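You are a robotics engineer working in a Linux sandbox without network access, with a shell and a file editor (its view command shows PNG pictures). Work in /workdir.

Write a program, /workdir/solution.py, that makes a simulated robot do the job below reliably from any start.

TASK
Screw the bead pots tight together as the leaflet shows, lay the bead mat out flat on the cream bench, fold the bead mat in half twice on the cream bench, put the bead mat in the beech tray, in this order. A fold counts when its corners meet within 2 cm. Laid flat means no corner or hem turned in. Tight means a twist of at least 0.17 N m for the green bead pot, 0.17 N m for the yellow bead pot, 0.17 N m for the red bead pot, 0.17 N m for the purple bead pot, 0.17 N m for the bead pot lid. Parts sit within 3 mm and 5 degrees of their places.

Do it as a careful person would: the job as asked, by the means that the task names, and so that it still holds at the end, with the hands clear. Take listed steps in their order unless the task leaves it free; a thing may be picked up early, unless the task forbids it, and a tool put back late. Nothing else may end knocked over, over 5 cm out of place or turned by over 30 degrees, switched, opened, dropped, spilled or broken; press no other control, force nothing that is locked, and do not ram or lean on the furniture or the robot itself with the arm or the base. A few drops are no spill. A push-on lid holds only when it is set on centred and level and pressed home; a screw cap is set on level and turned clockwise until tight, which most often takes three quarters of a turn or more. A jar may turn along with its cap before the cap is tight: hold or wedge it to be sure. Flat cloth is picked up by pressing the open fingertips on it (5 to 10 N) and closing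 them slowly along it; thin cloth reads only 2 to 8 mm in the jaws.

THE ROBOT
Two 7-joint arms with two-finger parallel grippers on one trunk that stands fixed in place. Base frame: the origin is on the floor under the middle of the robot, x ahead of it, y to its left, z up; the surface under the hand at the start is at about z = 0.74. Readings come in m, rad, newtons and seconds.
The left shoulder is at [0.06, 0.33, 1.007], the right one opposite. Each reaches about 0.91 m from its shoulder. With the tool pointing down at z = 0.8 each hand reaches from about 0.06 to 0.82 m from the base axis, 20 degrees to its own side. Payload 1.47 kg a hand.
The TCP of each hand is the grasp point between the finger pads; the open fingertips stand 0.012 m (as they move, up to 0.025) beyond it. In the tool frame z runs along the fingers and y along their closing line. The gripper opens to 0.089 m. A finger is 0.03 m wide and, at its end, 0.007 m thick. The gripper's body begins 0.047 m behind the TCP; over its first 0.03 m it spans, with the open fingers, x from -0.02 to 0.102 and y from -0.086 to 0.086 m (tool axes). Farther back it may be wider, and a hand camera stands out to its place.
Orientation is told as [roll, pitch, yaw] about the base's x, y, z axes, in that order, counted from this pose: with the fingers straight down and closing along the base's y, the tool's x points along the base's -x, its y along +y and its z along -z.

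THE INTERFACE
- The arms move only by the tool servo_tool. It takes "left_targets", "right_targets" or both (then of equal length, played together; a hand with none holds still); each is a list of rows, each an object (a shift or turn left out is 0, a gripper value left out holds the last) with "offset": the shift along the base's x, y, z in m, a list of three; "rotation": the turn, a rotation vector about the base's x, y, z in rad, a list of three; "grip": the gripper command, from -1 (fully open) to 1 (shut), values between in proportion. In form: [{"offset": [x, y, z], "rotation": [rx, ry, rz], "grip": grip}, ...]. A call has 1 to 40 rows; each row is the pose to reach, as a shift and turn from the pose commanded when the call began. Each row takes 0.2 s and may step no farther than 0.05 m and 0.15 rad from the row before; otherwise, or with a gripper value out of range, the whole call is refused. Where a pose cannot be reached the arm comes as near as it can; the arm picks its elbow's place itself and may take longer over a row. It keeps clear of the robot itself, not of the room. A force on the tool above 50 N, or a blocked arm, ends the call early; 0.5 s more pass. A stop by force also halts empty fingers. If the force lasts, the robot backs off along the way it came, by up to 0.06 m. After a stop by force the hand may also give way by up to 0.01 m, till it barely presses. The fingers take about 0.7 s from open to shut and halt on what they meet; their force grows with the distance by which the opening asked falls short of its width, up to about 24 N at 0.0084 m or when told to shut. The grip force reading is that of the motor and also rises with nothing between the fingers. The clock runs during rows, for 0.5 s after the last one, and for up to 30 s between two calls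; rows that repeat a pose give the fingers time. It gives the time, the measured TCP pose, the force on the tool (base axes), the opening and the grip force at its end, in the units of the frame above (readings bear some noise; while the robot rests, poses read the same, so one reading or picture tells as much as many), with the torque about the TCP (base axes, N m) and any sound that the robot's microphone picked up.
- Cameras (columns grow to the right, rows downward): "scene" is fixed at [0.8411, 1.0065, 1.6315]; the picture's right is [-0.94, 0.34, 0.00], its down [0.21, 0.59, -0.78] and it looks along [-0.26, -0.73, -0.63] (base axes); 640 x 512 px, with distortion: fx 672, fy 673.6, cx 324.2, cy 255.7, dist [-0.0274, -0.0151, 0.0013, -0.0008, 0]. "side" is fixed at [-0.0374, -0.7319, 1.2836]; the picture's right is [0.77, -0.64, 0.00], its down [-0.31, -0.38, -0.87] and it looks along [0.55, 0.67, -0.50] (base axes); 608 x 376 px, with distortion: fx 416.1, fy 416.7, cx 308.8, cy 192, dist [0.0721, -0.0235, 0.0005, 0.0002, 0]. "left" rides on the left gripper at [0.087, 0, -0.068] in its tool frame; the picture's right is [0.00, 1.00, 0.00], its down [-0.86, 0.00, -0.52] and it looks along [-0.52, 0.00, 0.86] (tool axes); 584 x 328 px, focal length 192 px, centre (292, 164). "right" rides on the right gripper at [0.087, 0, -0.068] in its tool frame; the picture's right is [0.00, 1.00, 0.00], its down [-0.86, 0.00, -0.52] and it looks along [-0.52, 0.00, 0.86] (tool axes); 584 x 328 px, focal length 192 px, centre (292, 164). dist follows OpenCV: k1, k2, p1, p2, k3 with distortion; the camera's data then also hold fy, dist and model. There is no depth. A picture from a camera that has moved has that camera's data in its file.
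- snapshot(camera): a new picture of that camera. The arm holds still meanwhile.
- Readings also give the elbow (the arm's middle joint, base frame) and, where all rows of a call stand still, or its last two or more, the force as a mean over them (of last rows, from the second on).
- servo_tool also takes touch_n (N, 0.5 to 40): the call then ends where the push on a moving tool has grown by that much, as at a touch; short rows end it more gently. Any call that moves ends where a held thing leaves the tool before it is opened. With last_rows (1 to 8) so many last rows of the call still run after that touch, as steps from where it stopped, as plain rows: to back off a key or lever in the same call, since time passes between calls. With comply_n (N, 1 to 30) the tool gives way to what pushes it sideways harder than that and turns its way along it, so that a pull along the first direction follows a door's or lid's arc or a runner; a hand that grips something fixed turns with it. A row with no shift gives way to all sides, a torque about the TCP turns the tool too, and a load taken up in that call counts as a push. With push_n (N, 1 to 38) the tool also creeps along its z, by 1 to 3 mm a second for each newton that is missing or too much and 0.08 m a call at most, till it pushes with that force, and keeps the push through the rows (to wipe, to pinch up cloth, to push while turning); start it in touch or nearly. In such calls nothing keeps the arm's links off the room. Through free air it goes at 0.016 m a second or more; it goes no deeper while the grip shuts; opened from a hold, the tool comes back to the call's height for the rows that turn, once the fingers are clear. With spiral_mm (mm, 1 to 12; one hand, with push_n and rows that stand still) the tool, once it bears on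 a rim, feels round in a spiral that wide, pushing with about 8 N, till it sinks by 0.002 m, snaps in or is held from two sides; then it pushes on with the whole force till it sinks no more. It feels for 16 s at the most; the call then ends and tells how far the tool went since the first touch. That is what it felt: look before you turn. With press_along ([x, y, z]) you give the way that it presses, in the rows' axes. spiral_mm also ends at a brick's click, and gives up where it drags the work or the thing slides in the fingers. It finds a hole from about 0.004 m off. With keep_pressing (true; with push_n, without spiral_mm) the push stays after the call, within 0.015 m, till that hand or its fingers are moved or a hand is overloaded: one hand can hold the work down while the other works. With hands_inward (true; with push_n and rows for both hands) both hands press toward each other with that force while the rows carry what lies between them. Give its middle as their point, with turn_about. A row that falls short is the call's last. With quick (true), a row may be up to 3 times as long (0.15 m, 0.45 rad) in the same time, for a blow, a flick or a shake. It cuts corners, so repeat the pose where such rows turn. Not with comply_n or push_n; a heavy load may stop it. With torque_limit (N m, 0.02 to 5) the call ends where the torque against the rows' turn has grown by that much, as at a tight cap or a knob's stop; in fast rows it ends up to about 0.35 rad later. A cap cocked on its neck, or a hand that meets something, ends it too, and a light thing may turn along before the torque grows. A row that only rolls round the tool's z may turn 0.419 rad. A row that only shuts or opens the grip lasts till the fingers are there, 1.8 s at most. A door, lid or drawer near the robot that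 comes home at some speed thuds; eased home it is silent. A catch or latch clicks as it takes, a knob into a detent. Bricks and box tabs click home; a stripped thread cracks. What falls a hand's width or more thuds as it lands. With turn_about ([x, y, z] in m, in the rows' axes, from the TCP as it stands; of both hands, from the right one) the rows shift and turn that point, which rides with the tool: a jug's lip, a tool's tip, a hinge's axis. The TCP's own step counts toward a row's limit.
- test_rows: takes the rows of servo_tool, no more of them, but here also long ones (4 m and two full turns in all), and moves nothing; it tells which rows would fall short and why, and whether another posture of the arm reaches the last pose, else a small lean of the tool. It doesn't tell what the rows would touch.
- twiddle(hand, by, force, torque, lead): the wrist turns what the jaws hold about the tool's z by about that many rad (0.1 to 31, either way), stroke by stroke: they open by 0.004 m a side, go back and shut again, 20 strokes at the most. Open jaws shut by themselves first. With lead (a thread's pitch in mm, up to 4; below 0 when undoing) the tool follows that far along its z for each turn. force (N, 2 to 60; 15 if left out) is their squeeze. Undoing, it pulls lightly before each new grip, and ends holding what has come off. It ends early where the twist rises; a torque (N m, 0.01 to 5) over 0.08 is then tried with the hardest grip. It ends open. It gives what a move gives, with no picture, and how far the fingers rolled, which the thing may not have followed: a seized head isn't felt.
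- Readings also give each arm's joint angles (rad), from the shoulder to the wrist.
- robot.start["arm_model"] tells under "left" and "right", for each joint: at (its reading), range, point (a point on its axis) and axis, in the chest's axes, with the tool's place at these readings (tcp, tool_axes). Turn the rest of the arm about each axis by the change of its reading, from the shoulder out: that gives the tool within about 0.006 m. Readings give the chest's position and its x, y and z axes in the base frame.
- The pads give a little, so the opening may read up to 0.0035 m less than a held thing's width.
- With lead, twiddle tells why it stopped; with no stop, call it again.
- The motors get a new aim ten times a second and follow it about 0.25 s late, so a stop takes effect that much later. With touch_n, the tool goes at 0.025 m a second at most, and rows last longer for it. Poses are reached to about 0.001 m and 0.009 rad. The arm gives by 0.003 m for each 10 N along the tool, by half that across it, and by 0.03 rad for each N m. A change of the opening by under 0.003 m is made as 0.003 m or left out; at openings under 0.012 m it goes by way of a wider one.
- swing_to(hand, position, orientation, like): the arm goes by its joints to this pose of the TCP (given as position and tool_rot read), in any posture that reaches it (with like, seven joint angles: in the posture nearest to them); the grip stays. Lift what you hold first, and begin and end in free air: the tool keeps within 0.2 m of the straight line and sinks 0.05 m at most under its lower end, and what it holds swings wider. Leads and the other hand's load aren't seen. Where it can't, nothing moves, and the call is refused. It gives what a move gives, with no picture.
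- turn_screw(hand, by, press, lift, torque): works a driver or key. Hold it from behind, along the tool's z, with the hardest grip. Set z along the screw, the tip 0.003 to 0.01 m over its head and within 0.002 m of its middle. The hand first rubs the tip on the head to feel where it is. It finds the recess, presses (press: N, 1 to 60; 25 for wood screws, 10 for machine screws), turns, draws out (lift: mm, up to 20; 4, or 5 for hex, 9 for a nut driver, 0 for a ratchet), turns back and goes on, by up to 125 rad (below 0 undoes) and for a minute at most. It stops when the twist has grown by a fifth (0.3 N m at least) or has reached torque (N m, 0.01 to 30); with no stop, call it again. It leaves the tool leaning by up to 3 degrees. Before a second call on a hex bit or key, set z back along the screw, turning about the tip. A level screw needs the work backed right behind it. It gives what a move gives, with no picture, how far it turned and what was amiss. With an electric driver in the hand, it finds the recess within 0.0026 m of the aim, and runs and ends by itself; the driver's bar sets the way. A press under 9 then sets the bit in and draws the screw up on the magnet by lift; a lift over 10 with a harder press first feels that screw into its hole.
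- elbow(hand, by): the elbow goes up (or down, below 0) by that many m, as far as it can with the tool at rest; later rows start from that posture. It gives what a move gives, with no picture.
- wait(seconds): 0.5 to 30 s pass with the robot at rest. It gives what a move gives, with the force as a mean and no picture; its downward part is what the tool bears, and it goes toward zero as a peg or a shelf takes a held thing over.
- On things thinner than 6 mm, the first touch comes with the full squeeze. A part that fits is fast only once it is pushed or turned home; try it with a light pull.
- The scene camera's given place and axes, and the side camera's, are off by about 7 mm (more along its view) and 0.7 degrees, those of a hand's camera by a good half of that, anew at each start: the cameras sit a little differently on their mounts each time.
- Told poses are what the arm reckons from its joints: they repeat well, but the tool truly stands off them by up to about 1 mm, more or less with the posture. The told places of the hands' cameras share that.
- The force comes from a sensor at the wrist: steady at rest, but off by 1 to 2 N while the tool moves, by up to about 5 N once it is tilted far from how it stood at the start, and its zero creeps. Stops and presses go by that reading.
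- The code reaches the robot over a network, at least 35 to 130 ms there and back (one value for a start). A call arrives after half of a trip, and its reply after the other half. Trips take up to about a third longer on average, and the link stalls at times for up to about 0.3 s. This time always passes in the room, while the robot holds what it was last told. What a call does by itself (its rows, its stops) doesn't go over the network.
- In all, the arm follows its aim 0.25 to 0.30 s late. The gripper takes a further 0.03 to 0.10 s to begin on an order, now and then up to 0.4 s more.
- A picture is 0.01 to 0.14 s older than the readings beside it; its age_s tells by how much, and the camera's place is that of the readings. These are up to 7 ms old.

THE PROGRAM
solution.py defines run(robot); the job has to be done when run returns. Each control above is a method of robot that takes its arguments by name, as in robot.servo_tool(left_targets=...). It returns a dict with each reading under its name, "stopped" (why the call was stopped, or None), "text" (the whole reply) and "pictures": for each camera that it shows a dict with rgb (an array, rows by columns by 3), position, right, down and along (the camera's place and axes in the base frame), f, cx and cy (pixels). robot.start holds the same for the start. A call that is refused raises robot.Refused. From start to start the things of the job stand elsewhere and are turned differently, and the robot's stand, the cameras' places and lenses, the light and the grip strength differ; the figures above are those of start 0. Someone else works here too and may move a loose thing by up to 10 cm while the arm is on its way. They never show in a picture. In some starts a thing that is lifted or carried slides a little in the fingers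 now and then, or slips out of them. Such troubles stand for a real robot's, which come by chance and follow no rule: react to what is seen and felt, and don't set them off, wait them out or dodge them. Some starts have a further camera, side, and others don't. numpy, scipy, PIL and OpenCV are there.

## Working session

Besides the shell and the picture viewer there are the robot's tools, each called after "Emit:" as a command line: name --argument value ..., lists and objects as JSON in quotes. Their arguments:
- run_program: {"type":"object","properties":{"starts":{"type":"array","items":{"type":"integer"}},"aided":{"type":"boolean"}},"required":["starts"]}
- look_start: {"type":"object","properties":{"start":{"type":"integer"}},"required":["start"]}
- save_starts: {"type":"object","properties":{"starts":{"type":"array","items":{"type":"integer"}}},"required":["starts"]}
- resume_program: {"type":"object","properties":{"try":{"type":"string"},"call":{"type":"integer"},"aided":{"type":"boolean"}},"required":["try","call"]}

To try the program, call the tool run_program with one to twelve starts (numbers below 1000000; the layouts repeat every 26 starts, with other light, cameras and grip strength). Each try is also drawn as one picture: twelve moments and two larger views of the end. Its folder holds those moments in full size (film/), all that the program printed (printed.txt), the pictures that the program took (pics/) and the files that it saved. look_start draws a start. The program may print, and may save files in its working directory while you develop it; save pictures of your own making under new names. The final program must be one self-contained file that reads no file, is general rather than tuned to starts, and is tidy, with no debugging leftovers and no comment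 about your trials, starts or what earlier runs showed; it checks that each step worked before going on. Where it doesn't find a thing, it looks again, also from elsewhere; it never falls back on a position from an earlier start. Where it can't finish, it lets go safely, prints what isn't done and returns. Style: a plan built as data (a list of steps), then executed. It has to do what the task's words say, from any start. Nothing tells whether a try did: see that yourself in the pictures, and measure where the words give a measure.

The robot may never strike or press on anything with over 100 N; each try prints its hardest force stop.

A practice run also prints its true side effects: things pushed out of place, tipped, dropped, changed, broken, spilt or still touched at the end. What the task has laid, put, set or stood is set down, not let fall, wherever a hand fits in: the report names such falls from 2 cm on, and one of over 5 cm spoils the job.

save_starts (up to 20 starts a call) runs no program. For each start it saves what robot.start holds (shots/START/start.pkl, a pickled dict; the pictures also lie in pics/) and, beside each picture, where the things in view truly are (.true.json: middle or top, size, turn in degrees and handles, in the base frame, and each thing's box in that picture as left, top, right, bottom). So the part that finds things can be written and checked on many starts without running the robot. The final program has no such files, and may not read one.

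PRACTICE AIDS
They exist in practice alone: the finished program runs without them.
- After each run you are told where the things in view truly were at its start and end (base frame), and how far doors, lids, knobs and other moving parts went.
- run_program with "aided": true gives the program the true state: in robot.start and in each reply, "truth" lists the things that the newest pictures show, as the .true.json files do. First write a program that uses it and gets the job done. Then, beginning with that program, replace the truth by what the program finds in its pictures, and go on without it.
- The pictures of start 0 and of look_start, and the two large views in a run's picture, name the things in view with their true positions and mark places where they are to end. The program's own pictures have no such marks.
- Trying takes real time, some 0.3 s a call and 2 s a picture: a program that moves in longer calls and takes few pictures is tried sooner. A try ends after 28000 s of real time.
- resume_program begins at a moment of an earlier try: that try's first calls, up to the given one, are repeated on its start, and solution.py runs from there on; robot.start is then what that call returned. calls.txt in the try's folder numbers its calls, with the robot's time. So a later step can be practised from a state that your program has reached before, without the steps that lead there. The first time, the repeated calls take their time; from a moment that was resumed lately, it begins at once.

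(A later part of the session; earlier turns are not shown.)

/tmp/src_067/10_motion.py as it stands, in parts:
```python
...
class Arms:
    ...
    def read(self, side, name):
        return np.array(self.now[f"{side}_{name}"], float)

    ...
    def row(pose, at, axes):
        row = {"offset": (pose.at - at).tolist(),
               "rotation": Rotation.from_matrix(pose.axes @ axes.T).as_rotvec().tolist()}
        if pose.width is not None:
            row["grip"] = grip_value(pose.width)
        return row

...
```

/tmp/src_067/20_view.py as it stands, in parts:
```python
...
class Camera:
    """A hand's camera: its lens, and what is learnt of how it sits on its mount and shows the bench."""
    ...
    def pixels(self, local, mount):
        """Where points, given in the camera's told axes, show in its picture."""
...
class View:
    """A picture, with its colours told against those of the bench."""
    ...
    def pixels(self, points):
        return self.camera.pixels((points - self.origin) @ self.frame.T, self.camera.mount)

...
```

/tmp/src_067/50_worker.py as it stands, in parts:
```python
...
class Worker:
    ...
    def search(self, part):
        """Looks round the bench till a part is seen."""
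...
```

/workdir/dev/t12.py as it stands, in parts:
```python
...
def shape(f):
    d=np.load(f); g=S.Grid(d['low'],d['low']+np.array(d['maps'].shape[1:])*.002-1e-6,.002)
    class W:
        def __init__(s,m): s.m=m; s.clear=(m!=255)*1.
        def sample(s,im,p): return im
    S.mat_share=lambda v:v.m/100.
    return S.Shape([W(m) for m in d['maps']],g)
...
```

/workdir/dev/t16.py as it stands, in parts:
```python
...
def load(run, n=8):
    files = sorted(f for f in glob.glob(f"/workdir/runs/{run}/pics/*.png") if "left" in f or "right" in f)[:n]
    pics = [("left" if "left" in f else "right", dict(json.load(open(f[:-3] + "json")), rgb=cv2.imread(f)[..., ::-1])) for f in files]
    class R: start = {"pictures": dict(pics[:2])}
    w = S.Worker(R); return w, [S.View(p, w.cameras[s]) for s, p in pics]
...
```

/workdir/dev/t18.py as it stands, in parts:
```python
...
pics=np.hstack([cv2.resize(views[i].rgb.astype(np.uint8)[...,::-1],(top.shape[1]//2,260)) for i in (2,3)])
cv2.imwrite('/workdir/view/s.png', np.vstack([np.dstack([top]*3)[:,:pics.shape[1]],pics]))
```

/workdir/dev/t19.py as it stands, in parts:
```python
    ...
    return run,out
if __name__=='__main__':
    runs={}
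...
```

```bash
cd /workdir; for s in 4 6 8 11 14 17 20 21; do echo "== $s"; grep -E "STEP lay|SETBACK|folded\?|lopsided|turned -|taken|dragged|pin |opened|laid \[" runs/073_start$s/log.txt | grep -v "^\[[0-9]* [0-9]*s\] turned.*B\[" | sed 's/  */ /g;s/\[ /[/g' | cut -c1-130; done
```

```text
== 4
[291 404s] STEP lay the bead mat out flat
[378 584s] lopsided [2. 0.] [5, 7]
[388 602s] folded? [1.9 -0.7] 0.517 7 L[1,-3,2]R[0,9,15] GAP 17
[413 647s] pin -0.45 [-0.8 -0.9 4. ] 0.027 Q[[2,-3,2],[25,-17,30],[43,-43,41]]
[415 649s] opened Q[[1,-3,2],[31,-24,22],[36,-68,41]]
[424 669s] folded? [9.4 6. ] 0.261 19 Q[[1,-2,2],[12,4,0],[16,-49,44]] GAP 69
[424 669s] SETBACK gross
[424 669s] STEP lay the bead mat out flat
== 6
[275 351s] STEP lay the bead mat out flat
[467 702s] lopsided [4. -2.] [-6, 5]
[477 720s] folded? [1. -0.4] 0.517 8 L[-7,2,5]R[-4,7,10] GAP 13
[502 760s] pin -0.45 [1.1 0.4 1.4] 0.028 Q[[-5,2,5],[7,-21,32],[1,-40,14]]
[504 761s] opened Q[[-6,2,6],[4,-24,37],[1,-44,23]]
[513 780s] folded? [3. 5.] 0.262 3 Q[[-5,2,1],[-2,1,3],[-1,-10,22]] GAP 25
[541 823s] taken Q[[-6,2,1],[-2,1,3],[-2,-10,22]]
[543 830s] laid [1.5 0.2 -0.4] Q[[-3,2,3],[8,-4,5],[-12,-30,21]]
[545 832s] opened Q[[-3,2,3],[8,-4,5],[-11,-30,21]]
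[550 842s] folded? [11.3 6.5] 0.265 9 Q[[-2,2,3],[9,-4,5],[-11,-30,21]] GAP 38
[568 869s] dragged 18 Q[[-3,0,4],[11,-2,6],[-10,-21,18]] GAP 31
== 8
[279 360s] STEP lay the bead mat out flat
[490 784s] lopsided [4. 2.] [6, 4]
[500 802s] folded? [3.9 0.9] 0.515 9 L[4,1,6]R[0,12,15] GAP 19
[525 842s] pin -0.45 [1.1 0. 2. ] 0.0277 Q[[4,0,7],[11,-27,23],[20,-25,27]]
[527 844s] opened Q[[4,1,7],[10,-38,15],[25,-24,26]]
[536 865s] folded? [8.1 5.9] 0.257 14 Q[[4,1,7],[11,-11,18],[1,2,17]] GAP 24
[564 907s] taken Q[[3,0,6],[8,-8,15],[1,5,13]]
[566 915s] laid [2.3 0.1 1.6] Q[[4,0,6],[9,-7,6],[-10,-33,2]]
[568 916s] opened Q[[4,0,6],[9,-7,6],[-10,-33,2]]
[573 927s] folded? [17.1 11.4] 0.27 13 Q[[4,0,6],[9,-7,6],[-9,-33,2]] GAP 36
[590 950s] dragged 20 Q[[5,1,6],[11,-6,14],[-11,-22,3]] GAP 29
== 11
[277 342s] STEP lay the bead mat out flat
[500 758s] lopsided [0. 2.] [-1, 4]
[510 778s] folded? [3. 2.] 0.518 11 L[-4,-4,1]R[-1,-1,2] GAP 6
[535 819s] pin -0.45 [-0.5 -0.7 1. ] 0.0278 Q[[-5,-5,5],[-6,-27,18],[4,-46,16]]
[537 820s] opened Q[[-5,-5,4],[-1,-45,22],[8,-57,23]]
[546 839s] folded? [20.9 5.1] 0.268 12 Q[[-5,-5,0],[3,19,14],[-3,-5,9]] GAP 29
[574 883s] taken Q[[-6,-3,1],[5,21,13],[-4,-3,10]]
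[576 891s] laid [-0.4 -0.5 0.2] Q[[-3,-4,2],[22,8,19],[4,-17,9]]
[578 892s] opened Q[[-3,-4,2],[22,8,18],[4,-17,9]]
[583 902s] folded? [18.3 4.9] 0.259 17 Q[[-3,-4,2],[22,8,18],[3,-17,9]] GAP 33
== 14
[367 452s] STEP lay the bead mat out flat
[678 1057s] lopsided [2. -2.] [-4, -2]
[688 1076s] folded? [1.6 -1.4] 0.522 6 L[-5,3,7]R[-7,7,10] GAP 14
[713 1116s] pin -0.45 [-0.5 -0.6 2.3] 0.0275 Q[[-4,2,8],[11,-25,31],[1,-46,10]]
[715 1117s] opened Q[[-4,3,7],[5,-24,34],[1,-45,15]]
[724 1136s] folded? [5. 5.] 0.265 6 Q[[-4,4,6],[-3,1,7],[-2,-18,23]] GAP 29
[752 1179s] taken Q[[-4,3,6],[-4,1,7],[-8,-19,16]]
[754 1186s] laid [-0.2 0.3 0.8] Q[[-1,3,7],[-2,-1,6],[-31,-40,0]]
[756 1187s] opened Q[[-1,3,7],[-2,0,6],[-31,-40,0]]
[762 1198s] folded? [19.1 27.3] 0.282 27 Q[[-2,3,7],[-3,0,6],[-31,-40,0]] GAP 52
[762 1198s] SETBACK the bead mat hangs over the tray's rim
[762 1198s] STEP lay the bead mat out flat
== 17
[280 358s] STEP lay the bead mat out flat
[412 615s] lopsided [3. -3.] [-4, 2]
[422 634s] folded? [3.2 -0.9] 0.518 11 L[6,4,-1]R[-8,1,1] GAP 8
[447 676s] pin -0.45 [-0.3 -1. 1.7] 0.0282 Q[[5,4,-1],[8,-34,19],[13,-33,8]]
[449 677s] opened Q[[5,4,-1],[7,-32,29],[14,-36,23]]
[458 696s] folded? [1.3 5.8] 0.255 5 Q[[5,4,0],[7,11,15],[14,1,19]] GAP 24
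[486 739s] taken Q[[6,3,0],[8,10,15],[8,-2,17]]
[489 749s] laid [0.2 0.2 0. ] Q[[5,2,1],[10,7,10],[-12,-25,14]]
[491 751s] opened Q[[5,2,1],[10,6,10],[-12,-26,14]]
[495 760s] folded? [15.7 11.1] 0.264 17 Q[[6,3,1],[10,7,10],[-11,-25,14]] GAP 38
[513 785s] dragged 11 Q[[6,1,1],[9,1,20],[-11,-25,17]] GAP 35
[522 793s] STEP lay the bead mat out flat
[689 1098s] lopsided [4. 23.] [1, 20]
[689 1098s] SETBACK the bead mat was not taken by its middle
[693 1104s] STEP lay the bead mat out flat
[726 1162s] lopsided [6. 8.] [4, -3]
[736 1181s] folded? [1. 2.] 0.487 22 L[-1,-3,12]R[-2,-6,3] GAP 12
[761 1222s] pin -0.45 [0. -0.1 1.9] 0.028 Q[[-2,-4,13],[-2,-36,30],[3,-42,21]]
[763 1224s] opened Q[[-1,-4,14],[-6,-32,35],[6,-47,32]]
[772 1243s] folded? [-8.4 7.2] 0.242 4 Q[[-4,-1,2],[-3,9,20],[8,-48,37]] GAP 61
[772 1243s] SETBACK gross
[772 1243s] STEP lay the bead mat out flat
== 20
[275 363s] STEP lay the bead mat out flat
[648 1078s] lopsided [0. 9.] [7, -12]
[658 1098s] folded? [5.8 0.5] 0.509 19 L[-3,-13,-3]R[18,-31,-2] GAP 36
[683 1141s] pin -0.45 [-1.2 -0.9 3.2] 0.028 Q[[-4,-13,-3],[-1,-40,11],[68,-161,29]]
[685 1143s] opened Q[[-4,-13,-3],[0,-40,22],[68,-161,29]]
[694 1162s] folded? [9. 5.] 0.259 4 Q[[-5,-13,-3],[1,4,15],[69,-161,29]] GAP 179
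[694 1162s] SETBACK gross
[694 1162s] STEP lay the bead mat out flat
== 21
[364 499s] STEP lay the bead mat out flat
[733 1163s] lopsided [13. 4.] [7, -1]
[743 1181s] folded? [5.3 0.7] 0.51 12 L[16,11,1]R[-8,9,1] GAP 19
[768 1220s] pin -0.45 [-0.1 -0.5 3.2] 0.0272 Q[[17,11,2],[9,-25,39],[-32,-142,0]]
[770 1221s] opened Q[[17,12,2],[13,-25,48],[-32,-142,0]]
[779 1238s] folded? [45.6 38.8] 0.308 37 Q[[18,11,2],[26,-4,4],[-28,-156,0]] GAP 173
[779 1238s] SETBACK gross
[779 1238s] STEP lay the bead mat out flat
```

```bash
cd /workdir/dev && ls ../runs/073_start6/*.pkl ../runs/073_start6/m5*; cat > vv.py <<'EOF'
# vv.py run:tag:idx ... crops of close views around the corner stack, truth marked
import sys, glob, pickle, cv2, numpy as np
sys.path.insert(0,'/workdir'); import solution as S
def views_of(f):
    d=pickle.load(open(f,'rb')); out=[]
    for rgb,origin,frame,focal,centre,lens,mount,ch in d['views']:
        cam=S.Camera.__new__(S.Camera); cam.focal,cam.centre,cam.lens,cam.mount,cam.bench_chroma=focal,centre,lens,mount,ch
        v=S.View.__new__(S.View); v.camera,v.rgb,v.origin,v.frame=cam,rgb.astype(np.float32),origin,frame; out.append(v)
    return d,out
if __name__=='__main__':
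  rows=[]
  for a in sys.argv[1:]:
    run,tags=a.split(':'); row=[]
    for tag in tags.split(','):
        tag,i=tag.split('/')
        d,vs=views_of(sorted(glob.glob(f'/workdir/runs/{run}/v*_{tag}.pkl'))[0]); v=vs[int(i)]
        px=v.pixels(d['corners']+(0,0,.74)); im=cv2.resize((255*(v.rgb/255)**.7).astype(np.uint8),None,fx=1.6,fy=1.6,interpolation=cv2.INTER_CUBIC)
        for p,c in zip(px,[(255,0,0),(0,255,0),(255,255,0),(255,255,255)]): cv2.circle(im,tuple(int(q) for q in (p+.5)*1.6),2,c,-1)
        im=np.ascontiguousarray(im[0:330,200:760][::-1,::-1]); cv2.putText(im,run[9:]+tag,(2,14),0,.5,(0,0,0),1); row.append(im)
    rows.append(np.hstack(row))
  cv2.imwrite('/workdir/view/s.png',np.vstack(rows)[...,::-1])
EOF
rm -f ../view/s.png; python3 vv.py 073_start6:bench/0,tray/0,tray/1 073_start8:bench/0,tray/0,tray/1 073_start17:bench/0,tray/0,tray/1
```

```text
../runs/073_start6/m513.png
../runs/073_start6/m532.png
../runs/073_start6/m540.png
../runs/073_start6/m550.png
../runs/073_start6/m568.png
../runs/073_start6/v483_strip.pkl
../runs/073_start6/v524_bench.pkl
../runs/073_start6/v559_tray.pkl
../runs/073_start6/v577_tray2.pkl
```

View /workdir/view/s.png

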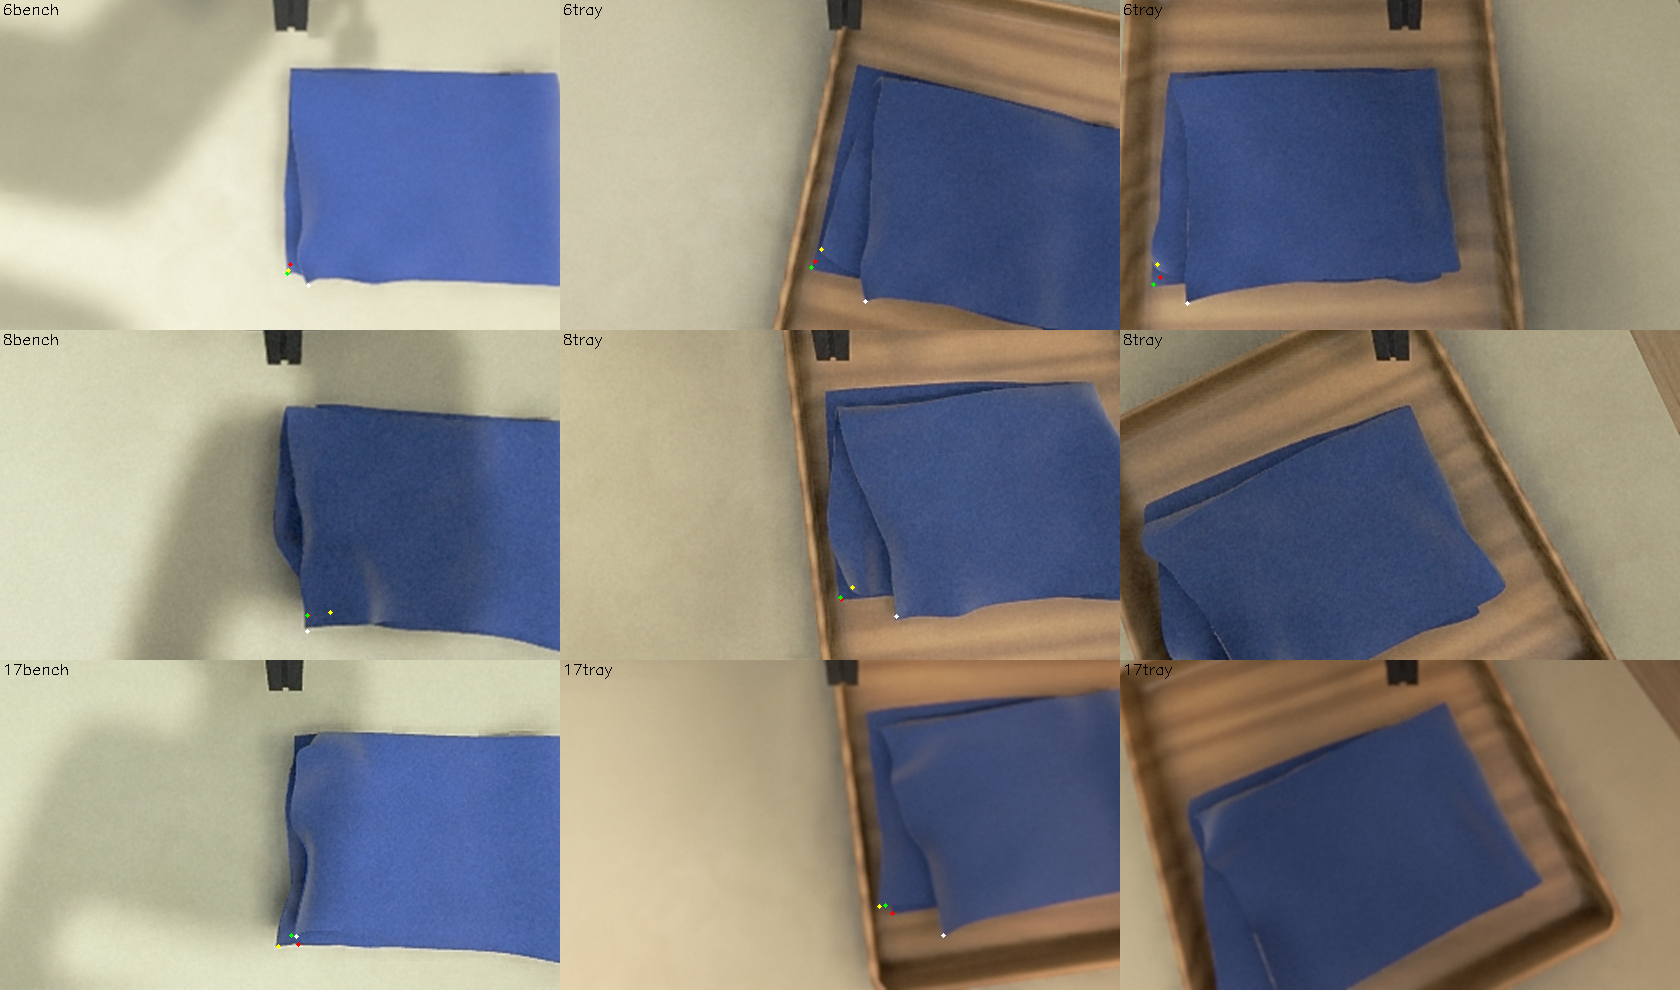

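```bash
cd /workdir && f(){ grep -vE "travel|  fit|elbow" runs/073_start$1/log.txt | sed -n "$2" | sed 's/  */ /g;s/\[ /[/g' | cut -c1-${3:-150}; }; echo == 1; f 1 '/screw on the purple/,/POTS FAILED/p' | head -24; echo == 5; f 5 '/screw on the purple/,/POTS FAILED/p' | head -24; echo == 16;  f 16 '/^.*site/,/POTS FAILED/p' | head -34
```

```text
== 1
[149 204s] STEP screw on the purple bead pot
[152 210s] hover purple bead pot right -0.03 0.0 0.074 [0.7403 -0.3524] ('err', [-1.7, -1.4])
[155 214s] down [0.7399 -0.3525] ('err', [-2.1, -1.5]) None
[160 222s] line up [0.626 0.0054] ('err', [-1.0, -1.6]) held [0.4375 -1.5625] ('err', [-1.4, -1.9]) 0.3499
[166 228s] set on 0.0299 [-3. -1.1 9.2] B[628,7,16]/0 26:288 26:4 26:17 29:322 top[0, 0]/0
[169 231s] turned 0.0021 [1.2 -1.8 8.6] [-0.02 0.01 0.04] B[630,5,16]/0 26:287 26:4 26:18 27:207 top[-1, 1]/1
[181 246s] turned 0.0012 [-0.7 -0.1 1.2] [-0.06 0.04 -0.02] -3.67 stopped in row 8 (right hand): the torque grew by the amount asked; the commanded po
[183 249s] weigh 2.54 0.635
[186 253s] STEP screw on the bead pot lid
[190 265s] hover bead pot lid left 4.83 0.0 0.074 [0.6856 0.2283] ('err', [0.6, 1.3])
[193 268s] down [0.6855 0.2284] ('err', [0.5, 1.4]) None
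[198 275s] line up [0.6351 0.0048] ('err', [1.1, -1.2]) held [1.1875 -1.0625] ('err', [0.9, 0.8]) 0.3579
[203 279s] set on 0.0317 [-0.6 -0.3 8.8] B[634,6,15]/0 27:288 26:4 26:19 27:299 21:258 top[2, -2]/2
[206 283s] turned 0.0013 [3.6 -0.8 9.4] [-0.23 -0.06 0.07] B[624,-21,15]/0 27:287 26:5 26:18 27:300 top[0, 1]/0
[219 298s] turned 0.0087 [0.2 -1.5 1.6] [0.09 0.07 0.01] -2.63 stopped in row 5 (left hand): the torque grew by the amount asked; the commanded pose i
[221 301s] weigh -0.56 -0.112
[224 307s] search bead pot lid [0.676 0.141] 0.992
[227 317s] hover bead pot lid left 4.95 0.0 0.074 None None
[231 328s] search bead pot lid [0.676 0.138] 1.0
[234 337s] hover bead pot lid left 4.95 0.0 0.074 None None
[238 349s] search bead pot lid [0.676 0.141] 0.9985
[241 358s] hover bead pot lid left 4.95 0.0 0.074 None None
[245 370s] search bead pot lid [0.679 0.141] 0.9943
[248 379s] hover bead pot lid left 4.95 0.0 0.074 None None
== 5
[224 311s] STEP screw on the purple bead pot
[226 316s] hover purple bead pot right -0.79 0.0 0.074 [0.6255 -0.2058] ('err', [-1.5, 1.2])
[229 320s] down [0.6251 -0.2057] ('err', [-1.9, 1.3]) None
[233 328s] ! servo_tool stopped in row 19 (right hand): the held thing left the tool; the commanded pose is now the measured one []
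[233 328s] lost purple bead pot [0.5625 0.0313 0.8955] stopped in row 19 (right hand): the held thing left the tool; the commanded pose is now the mea
[237 337s] search purple bead pot [0.667 0.232] 0.1188
[240 344s] search purple bead pot [0.574 -0.02 ] 0.6106
[242 347s] search purple bead pot [0.574 -0.02 ] 0.6719
[245 356s] hover purple bead pot left 1.4 -0.35 0.074 [0.5779 -0.0204] ('err', [0.9, -0.4])
[248 359s] down [0.5787 -0.0215] ('err', [1.7, -1.5]) None
[259 381s] hover purple bead pot right 0.44 0.0 0.074 [0.569 -0.0879] ('err', [0.0, 0.1])
[262 384s] down [0.5691 -0.088 ] ('err', [0.1, 0.0]) None
[268 391s] line up [0.5587 0.0486] ('err', [-0.3, -0.4]) held [-4.8125 -5.3125] ('err', [-6.7, -5.0]) 0.1752
[270 395s] ! servo_tool stopped in row 10 (right hand): the force on the tool passed its limit at 53 N (the readings are from after the stop); the com
[277 407s] search blue bead pot [0.598 0.205] 0.3124
[281 415s] search blue bead pot [0.703 0.211] 0.2777
[283 418s] search blue bead pot [0.703 0.211] 0.2777
[285 425s] ! servo_tool None ['left hand out of reach, approached as far as the arm can: row 12 (row 12: the arm is stretched; short by 0.017 m and 0.
[286 425s] search blue bead pot [0.703 0.214] 0.2762
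[289 432s] ! servo_tool None ['right hand out of reach, approached as far as the arm can: row 11 (row 11: joint 7 at its end (1 is at the shoulder); s
[290 432s] search blue bead pot [0.703 0.214] 0.2762
[293 441s] search blue bead pot [0.463 -0.071] 0.4018
[295 446s] hover purple bead pot left 0.76 1.0 0.074 None None
[298 450s] search purple bead pot [0.67 0.232] 0.1214
== 16
[11 12s] site [0.54 0.06] {'blu': 0.232, 'gre': 0.161, 'yel': 0.156, 'red': 0.141, 'pur': 0.249, 'bea': 0.209}
[15 22s] hover blue bead pot right -0.69 0.0 0.074 [0.6637 -0.1362] ('err', [-0.3, 0.8])
[18 25s] down [0.6635 -0.1355] ('err', [-0.5, 1.5]) None
[24 36s] STEP screw on the green bead pot
[29 49s] hover green bead pot left 4.75 0.0 0.074 [0.5179 -0.1 ] ('err', [-2.1, -1.0])
[32 53s] down [0.5195 -0.1004] ('err', [-0.5, -1.4]) None
[37 59s] line up None None held [-0.3125 2.1875] ('err', [-0.5, -0.3]) 0.2166
[46 77s] search blue bead pot [0.545 0.057] 0.9407
[49 84s] hover green bead pot right 0.7 0.0 0.074 None None
[54 95s] search green bead pot [0.428 -0.024] 0.8123
[58 105s] hover green bead pot right 0.69 0.0 0.074 [0.4406 -0.0029] ('err', [14.6, 16.1])
[63 120s] hover green bead pot left 4.78 0.0 0.074 None None
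[67 130s] search green bead pot [0.428 -0.024] 0.8184
[71 139s] hover green bead pot right 0.69 0.0 0.074 [0.4401 -0.0026] ('err', [14.1, 16.4])
[75 151s] hover green bead pot left 4.78 0.0 0.074 None None
[79 161s] search green bead pot [0.428 -0.024] 0.8286
[83 170s] hover green bead pot right 0.69 0.0 0.074 [0.4404 -0.0036] ('err', [14.4, 15.4])
[87 184s] hover green bead pot left 4.78 0.0 0.074 None None
[91 194s] search green bead pot [0.428 -0.024] 0.8176
[95 204s] hover green bead pot right 0.69 0.0 0.074 [0.4409 -0.0029] ('err', [14.9, 16.1])
[95 204s] POTS FAILED the green bead pot could not be taken
```

```bash
cd /workdir && ls runs/073_start16/pics | sed -n '9,22p' | grep png | tr '\n' ' '; sed -n '/\[32 /,/\[46 /p' runs/073_start16/log.txt | cut -c1-220; sed -n '/\[262 /,/\[274 /p' runs/073_start5/log.txt | cut -c1-250; sed -n '/\[193 /,/\[227 /p' runs/073_start1/log.txt | grep -v "set on\|turned" | cut -c1-200; python3 - <<'EOF'
import cv2, glob, numpy as np
def pic(s,n):
    f=[f for f in sorted(glob.glob(f'runs/073_start{s}/pics/*.png')) if int(f.split('/')[-1].split('_')[0])>=n]
    return f
for s in (16,5,1): print(s,[f.split('/')[-1][:-4] for f in pic(s,0)][8:75:6])
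EOF
```

```text
002_left.png 003_right.png 007_left.png 008_right.png 010_left.png 011_right.png 017_right.png [32 53s]    fit green bead pot 0.255
[32 53s] down [ 0.5195 -0.1004] ('err', [-0.5, -1.4]) None
[34 56s] travel left [([0.52, -0.101, 0.771], np.float64(4.7)), ([0.506, -0.045, 0.771], 4.9), ([0.506, -0.045, 0.818], 4.9), ([0.54, 0.06, 0.818], 4.9), ([0.54, 0.06, 0.818], 4.9)]
[35 59s]    travel end [0.244  0.2979 1.2391] [ 0.031  0.52   0.536  1.874 -0.344  0.841  2.484]
[36 59s]    fit blue bead pot 0.1302
[37 59s] line up None None held [-0.3125  2.1875] ('err', [-0.5, -0.3]) 0.2166
[38 60s] travel left [([0.54, 0.06, 0.83], np.float64(4.9)), ([0.54, 0.06, 0.83], np.float64(4.9)), ([0.54, 0.06, 0.818], np.float64(4.9)), ([0.425, -0.02, 0.818], np.float64(4.7)), ([0.425, -0.02, 0.783], np.float64(4.7
[39 63s]    travel end [0.226  0.269  1.2471] [ 0.185  0.482  0.597  2.08  -0.412  0.696  2.648]
[43 68s] travel left [([0.535, 0.22, 0.96], -0.1)]
[45 77s]    travel end [0.172  0.3419 1.2829] [-0.417  0.236  0.703  1.808 -0.134  1.304 -2.941]
[46 77s] search blue bead pot [0.545 0.057] 0.9407
[262 384s]    fit purple bead pot 0.2778
[262 384s] down [ 0.5691 -0.088 ] ('err', [0.1, 0.0]) None
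[265 388s] travel right [([0.569, -0.088, 0.771], np.float64(0.4)), ([0.591, -0.055, 0.771], 0.6), ([0.591, -0.055, 0.896], 0.6), ([0.557, 0.05, 0.896], 0.6), ([0.557, 0.05, 0.896], 0.6)]
[266 391s]    travel end [ 0.264  -0.2531  1.209 ] [ 0.222  0.672  0.602  1.415 -0.394  1.173 -2.82 ]
[267 391s]    fit blue bead pot 0.2822
[268 391s] line up [0.5587 0.0486] ('err', [-0.3, -0.4]) held [-4.8125 -5.3125] ('err', [-6.7, -5.0]) 0.1752
[269 392s] travel right [([0.556, 0.049, 0.906], np.float64(0.6)), ([0.47, -0.06, 0.906], np.float64(0.6)), ([0.47, -0.06, 0.783], np.float64(0.6)), ([0.47, -0.06, 0.783], np.float64(0.6)), ([0.47, -0.06, 0.783], np.float64(0.6))]
[270 395s]   ! servo_tool stopped in row 10 (right hand): the force on the tool passed its limit at 53 N (the readings are from after the stop); the commanded pose is now the measured one []
[270 395s]    travel end [ 0.1752 -0.3059  1.2799] [-0.08   0.255  0.696  2.077 -0.22   0.855 -2.965]
[274 399s] travel right [([0.3, -0.59, 0.97], -0.9)]
[193 268s]    fit bead pot lid 0.4843
[193 268s] down [0.6855 0.2284] ('err', [0.5, 1.4]) None
[195 271s] travel left [([0.686, 0.229, 0.766], np.float64(4.8)), ([0.665, 0.11, 0.766], 4.9), ([0.665, 0.11, 0.917], 4.9), ([0.631, 0.006, 0.917], 4.9), ([0.631, 0.006, 0.917], 4.9)]
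[196 275s]    travel end [0.263  0.222  1.1959] [ 0.475  0.705  0.068  1.182 -0.049  1.253  2.281]
[197 275s]    fit blue bead pot 0.2802
[198 275s] line up [0.6351 0.0048] ('err', [1.1, -1.2]) held [ 1.1875 -1.0625] ('err', [0.9, 0.8]) 0.3579
[221 301s] weigh -0.56 -0.112
[222 302s] travel left [([0.585, 0.16, 0.96], -0.2)]
[223 307s]    travel end [0.2469 0.3559 1.237 ] [-0.356  0.562  0.89   1.487 -0.386  1.443 -2.784]
[224 307s] search bead pot lid [0.676 0.141] 0.992
[224 307s] travel left [([0.676, 0.141, 0.826], np.float64(5.0))]
[226 317s]    travel end [0.2831 0.25   1.1871] [ 0.363  0.744 -0.093  1.386  0.073  1.016  2.061]
[227 317s] hover bead pot lid left 4.95 0.0 0.074 None None
16 ['010_left', '045_left', '081_left', '112_left', '141_scene', '174_left', '223_scene', '257_scene', '291_right', '326_right', '359_left', '374_scene']
5 ['010_left', '044_right', '068_left', '097_left', '128_left', '157_left', '176_right', '205_right', '233_right', '252_right', '281_left', '315_left']
1 ['010_left', '043_right', '067_left', '099_right', '116_left', '148_right', '170_left', '195_left', '223_left', '239_left', '267_left', '291_left']
```

```bash
cd /workdir && cat > dev/pp.py <<'EOF'
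# pp.py scale run:n,n ... hand-camera pictures nearest after log call n
import sys, glob, cv2, numpy as np
sc=float(sys.argv[1]); rows=[]
for a in sys.argv[2:]:
    run,ns=a.split(':'); fs=sorted(glob.glob(f'/workdir/runs/{run}/pics/*.png')); row=[]
    for n in ns.split(','):
        f=next((f for f in fs if f.split('/')[-1].startswith(n.zfill(3)) ),None) or min(fs,key=lambda f:abs(int(f.split('/')[-1].split('_')[0])-int(n)))
        im=cv2.resize(cv2.imread(f),(int(584*sc),int(328*sc)),interpolation=cv2.INTER_AREA); cv2.putText(im,run[9:]+' '+f.split('/')[-1][:-4],(2,12),0,.45,(0,0,255),1); row.append(im)
    rows.append(np.hstack(row))
w=max(o.shape[1] for o in rows)
cv2.imwrite('/workdir/view/s.png', np.vstack([np.pad(o,((0,0),(0,w-o.shape[1]),(0,0))) for o in rows]))
EOF
ls runs/073_start1/pics | grep png | awk -F_ '$1>=193 && $1<=227' | tr '\n' ' '; ls runs/073_start5/pics | grep png | awk -F_ '$1>=228 && $1<=277' | tr '\n' ' '; ls runs/073_start16/pics | grep png | awk -F_ '$1>=28 && $1<=60' | tr '\n' ' '; grep -E "^ *(19[89]|20[0-9]|21[0-9]|22[0-3])\b" runs/073_start1/calls.txt | cut -c1-100 | head -3
```

```text
195_left.png 196_right.png 198_left.png 199_right.png 211_left.png 212_right.png 223_left.png 226_left.png 232_right.png 233_right.png 237_left.png 238_right.png 240_left.png 241_right.png 251_left.png 252_right.png 260_right.png 263_right.png 272_left.png 275_right.png 277_right.png 036_left.png 040_left.png 045_left.png 046_left.png 057_left.png 198 275.0 s snapshot
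199 276.1 s servo_tool
200 277.6 s servo_tool
```

```bash
cd /workdir && rm -f view/s.png; python3 dev/pp.py 0.8 073_start1:195,198,211,223 073_start5:232,237,260,263 073_start16:36,40,45,57
```

```text
(no output)
```

View /workdir/view/s.png

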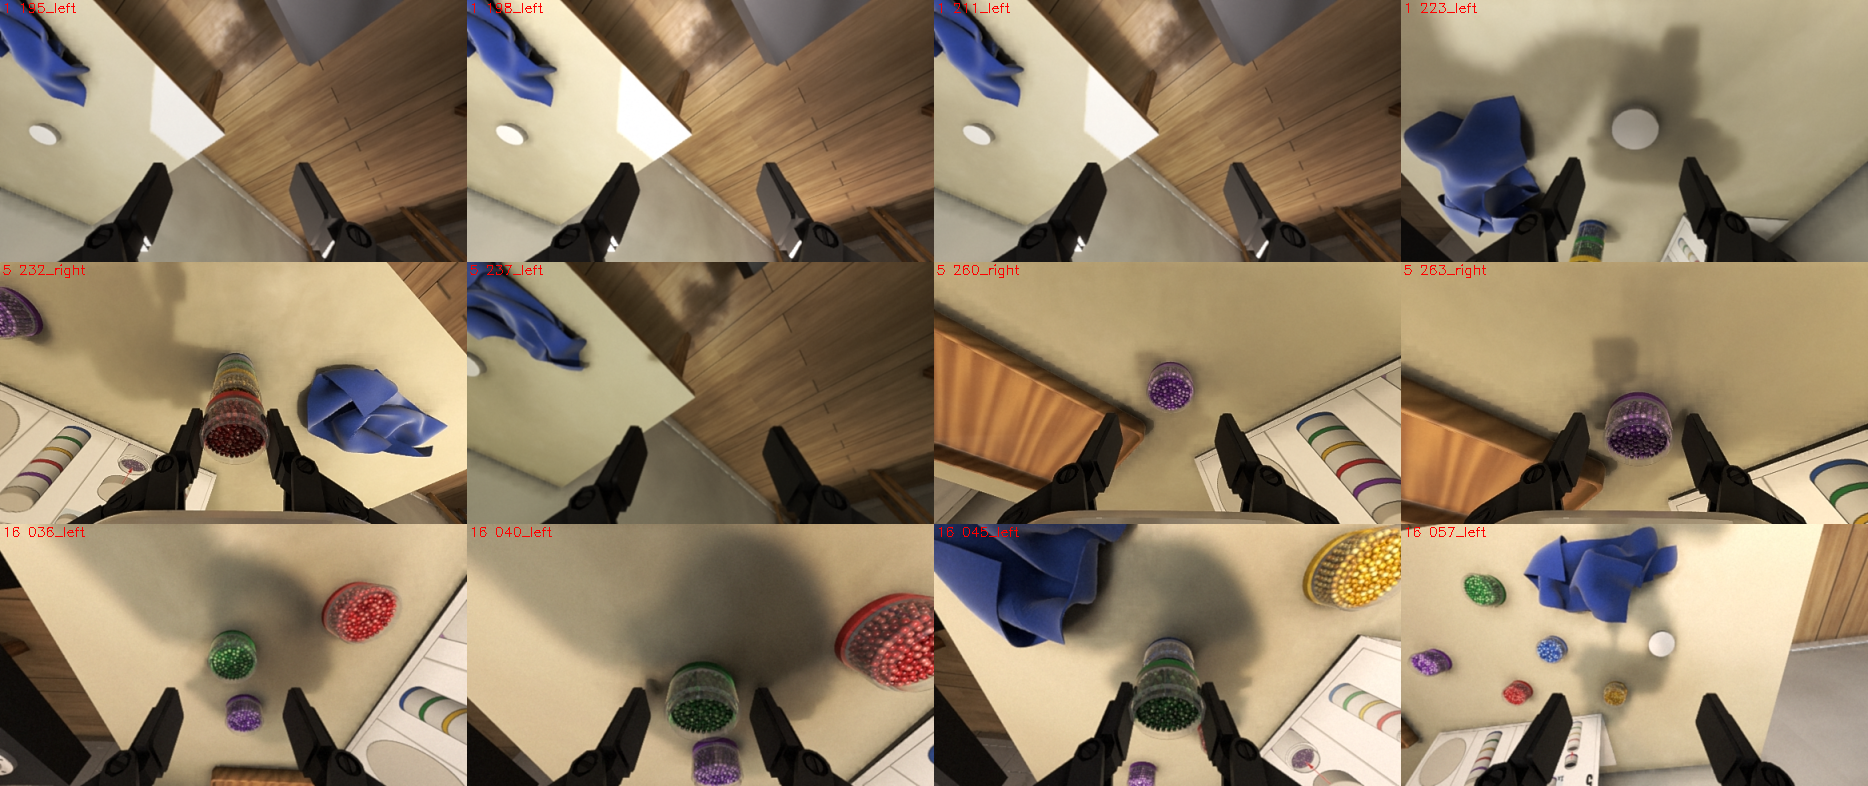

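```bash
cd /workdir && cat runs/073_start16/pics/045_left.json | head -c 600; echo; sed -n '28,40p' runs/073_start16/calls.txt; ls runs/073_start16/pics | grep png | sed -n '9,30p' | tr '\n' ' '
```

```text
{"position": [0.5258, 0.1442, 0.8851], "right": [0.9852, 0.1717, 0.0002], "down": [0.1466, -0.8421, 0.5191], "along": [0.0893, -0.5113, -0.8548], "f": 192.0, "cx": 292.0, "cy": 164.0, "age_s": 0.11}
28 49.3 s servo_tool
29 49.5 s snapshot
30 50.7 s servo_tool
31 52.6 s servo_tool
32 52.7 s snapshot
33 53.9 s servo_tool
34 55.7 s servo_tool
35 58.6 s servo_tool
36 58.8 s snapshot
37 58.9 s snapshot
38 59.8 s servo_tool
39 62.8 s servo_tool
40 64.5 s servo_tool
010_left.png 011_right.png 017_right.png 021_right.png 036_left.png 040_left.png 045_left.png 046_left.png 057_left.png 061_right.png 068_left.png 074_right.png 081_left.png 086_left.png 091_right.png 096_left.png 102_left.png 107_right.png 112_left.png 117_left.png 121_right.png 128_left.png 
```

```bash
cd /workdir && cat > dev/pp.py <<'EOF'
# pp.py scale run:n,n ... the picture of the last snapshot at or before log call n
import sys, glob, cv2, json, numpy as np
def pic_of(run,n):
    fs=sorted((f for f in glob.glob(f'/workdir/runs/{run}/pics/*.png') if int(f.split('/')[-1].split('_')[0])>0),key=lambda f:int(f.split('/')[-1].split('_')[0]))
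    snaps=[int(l.split()[0]) for l in open(f'/workdir/runs/{run}/calls.txt') if 'snapshot' in l and l.split()[0].isdigit()]
    return fs[len(fs)-len(snaps)+max(i for i,s in enumerate(snaps) if s<=n)]
if __name__=='__main__':
  sc=float(sys.argv[1]); rows=[]
  for a in sys.argv[2:]:
    run,ns=a.split(':'); row=[]
    for n in ns.split(','):
        f=pic_of(run,int(n)); im=cv2.resize(cv2.imread(f),(int(584*sc),int(328*sc)),interpolation=cv2.INTER_AREA); cv2.putText(im,run[9:]+' '+n+f.split('_')[-1][:-4],(2,12),0,.45,(0,0,255),1); row.append(im)
    rows.append(np.hstack(row))
  w=max(o.shape[1] for o in rows)
  cv2.imwrite('/workdir/view/s.png', np.vstack([np.pad(o,((0,0),(0,w-o.shape[1]),(0,0))) for o in rows]))
EOF
rm -f view/s.png; python3 dev/pp.py 0.8 073_start1:197,202,207,218 073_start5:267,277,295,298 073_start16:49,58,63,67; sed -n '/\[46 /,/\[63 /p' runs/073_start16/log.txt | grep -v "travel end" | cut -c1-120
```

```text
[46 77s] search blue bead pot [0.545 0.057] 0.9407
[46 77s] travel left [([0.3, 0.47, 0.97], 0.9)]
[47 80s] travel right [([0.425, -0.021, 0.831], np.float64(0.7))]
[49 84s]    fit green bead pot 0.217
[49 84s] hover green bead pot right 0.7 0.0 0.074 None None
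[50 86s] travel right [([0.3, -0.6, 0.97], -0.9)]
[51 91s]    elbow right [-0.1129 -0.501   1.1792] [-2.55   1.037  2.086  2.321 -0.84   1.531 -2.344]
[52 92s]    elbow right [-0.061  -0.381   1.2739] [-3.04   0.56   2.325  2.375 -0.421  1.206 -2.717]
[52 92s] travel left [([0.535, 0.22, 0.96], -0.1)]
[54 95s] search green bead pot [ 0.428 -0.024] 0.8123
[54 95s] travel left [([0.3, 0.47, 0.97], 0.9)]
[55 98s] travel right [([0.428, -0.024, 0.831], np.float64(0.7))]
[56 104s]    elbow right [ 0.267  -0.3909  1.2119] [-0.525  0.754  1.342  2.128 -0.897  1.026 -2.524]
[57 105s]    elbow right [ 0.1869 -0.3019  1.2751] [-0.073  0.309  0.785  2.185 -0.319  0.757 -2.911]
[58 105s]    fit green bead pot 0.2229
[58 105s] hover green bead pot right 0.69 0.0 0.074 [ 0.4406 -0.0029] ('err', [14.6, 16.1])
[58 105s] travel right [([0.3, -0.6, 0.97], -0.9)]
[59 110s] travel left [([0.441, -0.003, 0.831], np.float64(4.8))]
[61 118s]    elbow left [0.0191 0.0499 1.099 ] [-1.239 -1.251  1.576  1.972  1.276  1.442  1.59 ]
[62 120s]    elbow left [0.138  0.2122 1.269 ] [-1.99  -0.332  2.686  2.075  0.201  0.775  2.213]
[63 120s]    fit green bead pot 0.1654
```

View /workdir/view/s.png

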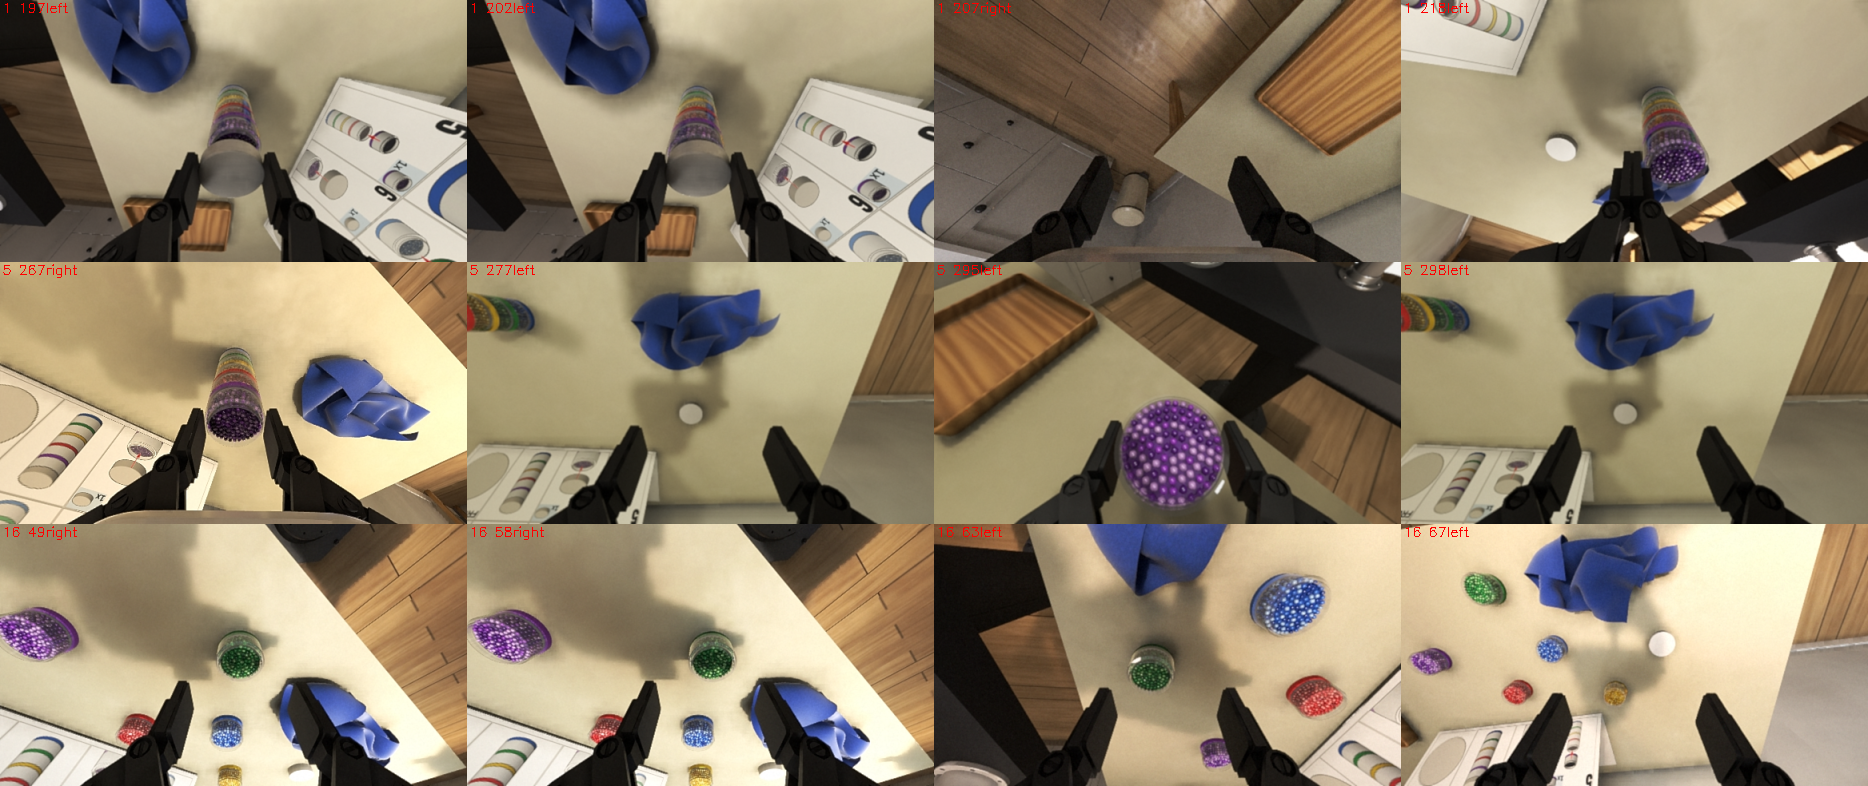

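```bash
cd /workdir && python3 - <<'EOF'
import glob,re,collections
R=collections.defaultdict(list)
for f in sorted(glob.glob('runs/0[4-7]*/log.txt')):
    L=open(f).read().splitlines(); part=None
    for i,l in enumerate(L):
        m=re.search(r'STEP screw on the (\w+ \w+)',l)
        if m: part='lid' if 'bead pot' == m.group(1) else 'pot'
        m=re.search(r'set on ([\d.]+) .*top\[(-?\d+), (-?\d+)\]/(\d+)',l)
        if m and part:
            w=next((x for x in L[i+1:i+12] if 'weigh' in x),''); ok=bool(w) and float(w.split()[-1])>0.3
            R[part].append((round(float(m.group(1))*1e4)/10,ok,f[5:-8],int(m.group(4))))
for p,v in R.items():
    print(p,len(v),'ok',sorted(collections.Counter(x[0] for x in v if x[1]).items())); print('  bad',[x for x in v if not x[1]]); print('  tilt',[x for x in v if x[3]>0 and x[1]])
EOF
cat dev/src/20_view.py | sed -n '56,141p'; ls dev/t*.py | tr '\n' ' '
```

```text
pot 136 ok [(28.8, 1), (28.9, 7), (29.0, 8), (29.1, 9), (29.2, 15), (29.3, 14), (29.4, 12), (29.5, 20), (29.6, 7), (29.7, 7), (29.8, 8), (29.9, 8), (30.0, 10), (30.1, 3), (30.2, 1), (30.4, 1), (30.5, 1), (30.9, 1), (32.0, 1)]
  bad [(29.9, False, '067_start10', 0), (30.6, False, '073_start5', 1)]
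  tilt [(30.0, True, '062_start33', 1), (32.0, True, '067_start2', 1), (30.2, True, '073_start14', 1), (29.6, True, '073_start17', 1), (30.5, True, '073_start5', 3)]
lid 32 ok [(26.7, 1), (28.9, 1), (29.2, 1), (29.5, 1), (29.7, 2), (29.8, 5), (29.9, 4), (30.0, 3), (30.1, 4), (30.2, 4), (30.4, 1), (30.5, 1), (30.7, 1), (31.5, 1)]
  bad [(29.4, False, '067_start2', 0), (31.7, False, '073_start1', 2)]
  tilt [(30.0, True, '062_start26', 1), (30.1, True, '062_start30', 1), (30.0, True, '062_start35', 1), (29.9, True, '067_start12', 1), (31.5, True, '067_start13', 2), (30.2, True, '067_start18', 1), (30.7, True, '067_start19', 3), (30.2, True, '073_start11', 1), (26.7, True, '073_start14', 6), (30.1, True, '073_start20', 1), (30.5, True, '073_start4', 1), (29.2, True, '073_start8', 1)]
class View:
    """A picture, with its colours told against those of the bench."""

    def __init__(self, picture, camera):
        self.camera = camera
        self.origin = np.array(picture["position"], float)
        self.frame = np.array([picture[axis] for axis in ("right", "down", "along")], float)
        self.rgb = np.asarray(picture["rgb"], np.float32)
        red, green, blue = np.moveaxis(np.log(self.rgb + 8), -1, 0)
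        self.light = (red + green + blue) / 3
        self.chroma = (red - green) / math.sqrt(2) + 1j * (red + green - 2 * blue) / math.sqrt(6)
        self.take_out_bench()
        self.clear = self.not_fingers()

    def take_out_bench(self):
        if self.camera.bench_chroma is None:
            patch = above(Grid.around(self.origin[:2] + (0.17, 0.0), (0.13, 0.35), 0.005).points, 0.0)
            bright = self.sample(self.light, patch, np.nan)
            bright = bright > np.nanpercentile(bright, 45)
            self.camera.bench_chroma = complex(*(np.median(self.sample(part, patch)[bright])
                                                 for part in (self.chroma.real, self.chroma.imag)))
        self.chroma -= self.camera.bench_chroma
        bench = (np.abs(self.chroma) < 0.06) & (self.light > np.percentile(self.light, 30))
        self.light -= np.median(self.light[bench]) if bench.sum() > 500 else np.percentile(self.light, 90)

    def not_fingers(self):
        chroma = self.smooth_chroma(1.5)
        dark = (self.light < -1.15) & ((chroma * toward_hue(MAT_HUE)).real < 0.33) & (np.abs(chroma) < 0.45)
        labels = ndimage.label(cv2.morphologyEx(dark.astype(np.uint8), cv2.MORPH_OPEN, np.ones((5, 5), np.uint8)))[0]
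        fingers = np.isin(labels, labels[-45:]) & (labels > 0)
        return 1.0 - cv2.dilate(fingers.astype(np.uint8), np.ones((5, 5), np.uint8)).astype(np.float32)

    def smooth_chroma(self, blur):
        real, imaginary = (cv2.GaussianBlur(part, (0, 0), blur) for part in (self.chroma.real, self.chroma.imag))
        return real + 1j * imaginary

    def hide(self, corners):
        """Leaves out what a solid with these corners covers."""
        points = np.concatenate([np.linspace(a, b, 12) for a in corners for b in corners])
        points = points[(points - self.origin) @ self.frame[2] > 0.02]
        if len(points) > 2:
            cv2.fillConvexPoly(self.clear, cv2.convexHull(self.pixels(points).round().astype(np.int32)), 0.0)

    def pixels(self, points):
        return self.camera.pixels((points - self.origin) @ self.frame.T, self.camera.mount)

    @staticmethod
    def at_pixels(image, pixels, outside=0.0):
        table = pixels.reshape(-1, pixels.shape[-2], 2).astype(np.float32)
        values = cv2.remap(np.ascontiguousarray(image, np.float32), np.clip(table, -9, 9999), None,
                           cv2.INTER_LINEAR, borderValue=outside)
        return values.reshape(pixels.shape[:-1])

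    def sample(self, image, points, outside=0.0):
        return self.at_pixels(image, self.pixels(points), outside)

    def tint(self, hue, strength):
        """Each pixel's share, 0 to 1, of a colour."""
        turned = self.chroma * toward_hue(hue)
        return np.clip((turned.real - 1.5 * np.maximum(np.abs(turned.imag) - 0.03, 0)) / strength, 0, 1)

    def dots(self):
        """Light specks such as beads show; edges and creases do not count."""
        green = cv2.GaussianBlur(self.rgb[..., 1], (0, 0), 0.6)
        slant = np.eye(7, dtype=np.uint8)
        lines = np.ones((1, 7), np.uint8), np.ones((7, 1), np.uint8), slant, slant[::-1].copy()
        smooth = np.max([cv2.morphologyEx(green, cv2.MORPH_OPEN, line) for line in lines], axis=0)
        return (green - smooth) / np.percentile(green, 85)

    def whiteness(self):
        """How much bluer and how much lighter than the bench the pale pixels are, and which they are."""
        pale = (np.abs(self.chroma) < 0.33) * self.clear
        bluer = (self.chroma * toward_hue(LID.hue)).real
        return bluer / LID.strength, (self.light + 0.8 * bluer) / 0.4, pale

    def bare_bench(self):
        chroma = self.smooth_chroma(1.0)
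        lines = np.abs(cv2.GaussianBlur(self.light, (0, 0), 0.8) - cv2.GaussianBlur(self.light, (0, 0), 2.0))
        return ((np.abs(chroma) < 0.14) & ((chroma * toward_hue(LID.hue)).real < 0.075)
                & (cv2.GaussianBlur(lines, (0, 0), 1.5) < 0.03)).astype(np.float32)


def toward_hue(hue):
    return np.complex64(np.exp(-1j * math.radians(hue)))


dev/t1.py dev/t10.py dev/t11.py dev/t12.py dev/t13.py dev/t14.py dev/t15.py dev/t16.py dev/t17.py dev/t18.py dev/t19.py dev/t2.py dev/t3.py dev/t4.py dev/t5.py dev/t6.py dev/t7.py dev/t8.py dev/t9.py 
```

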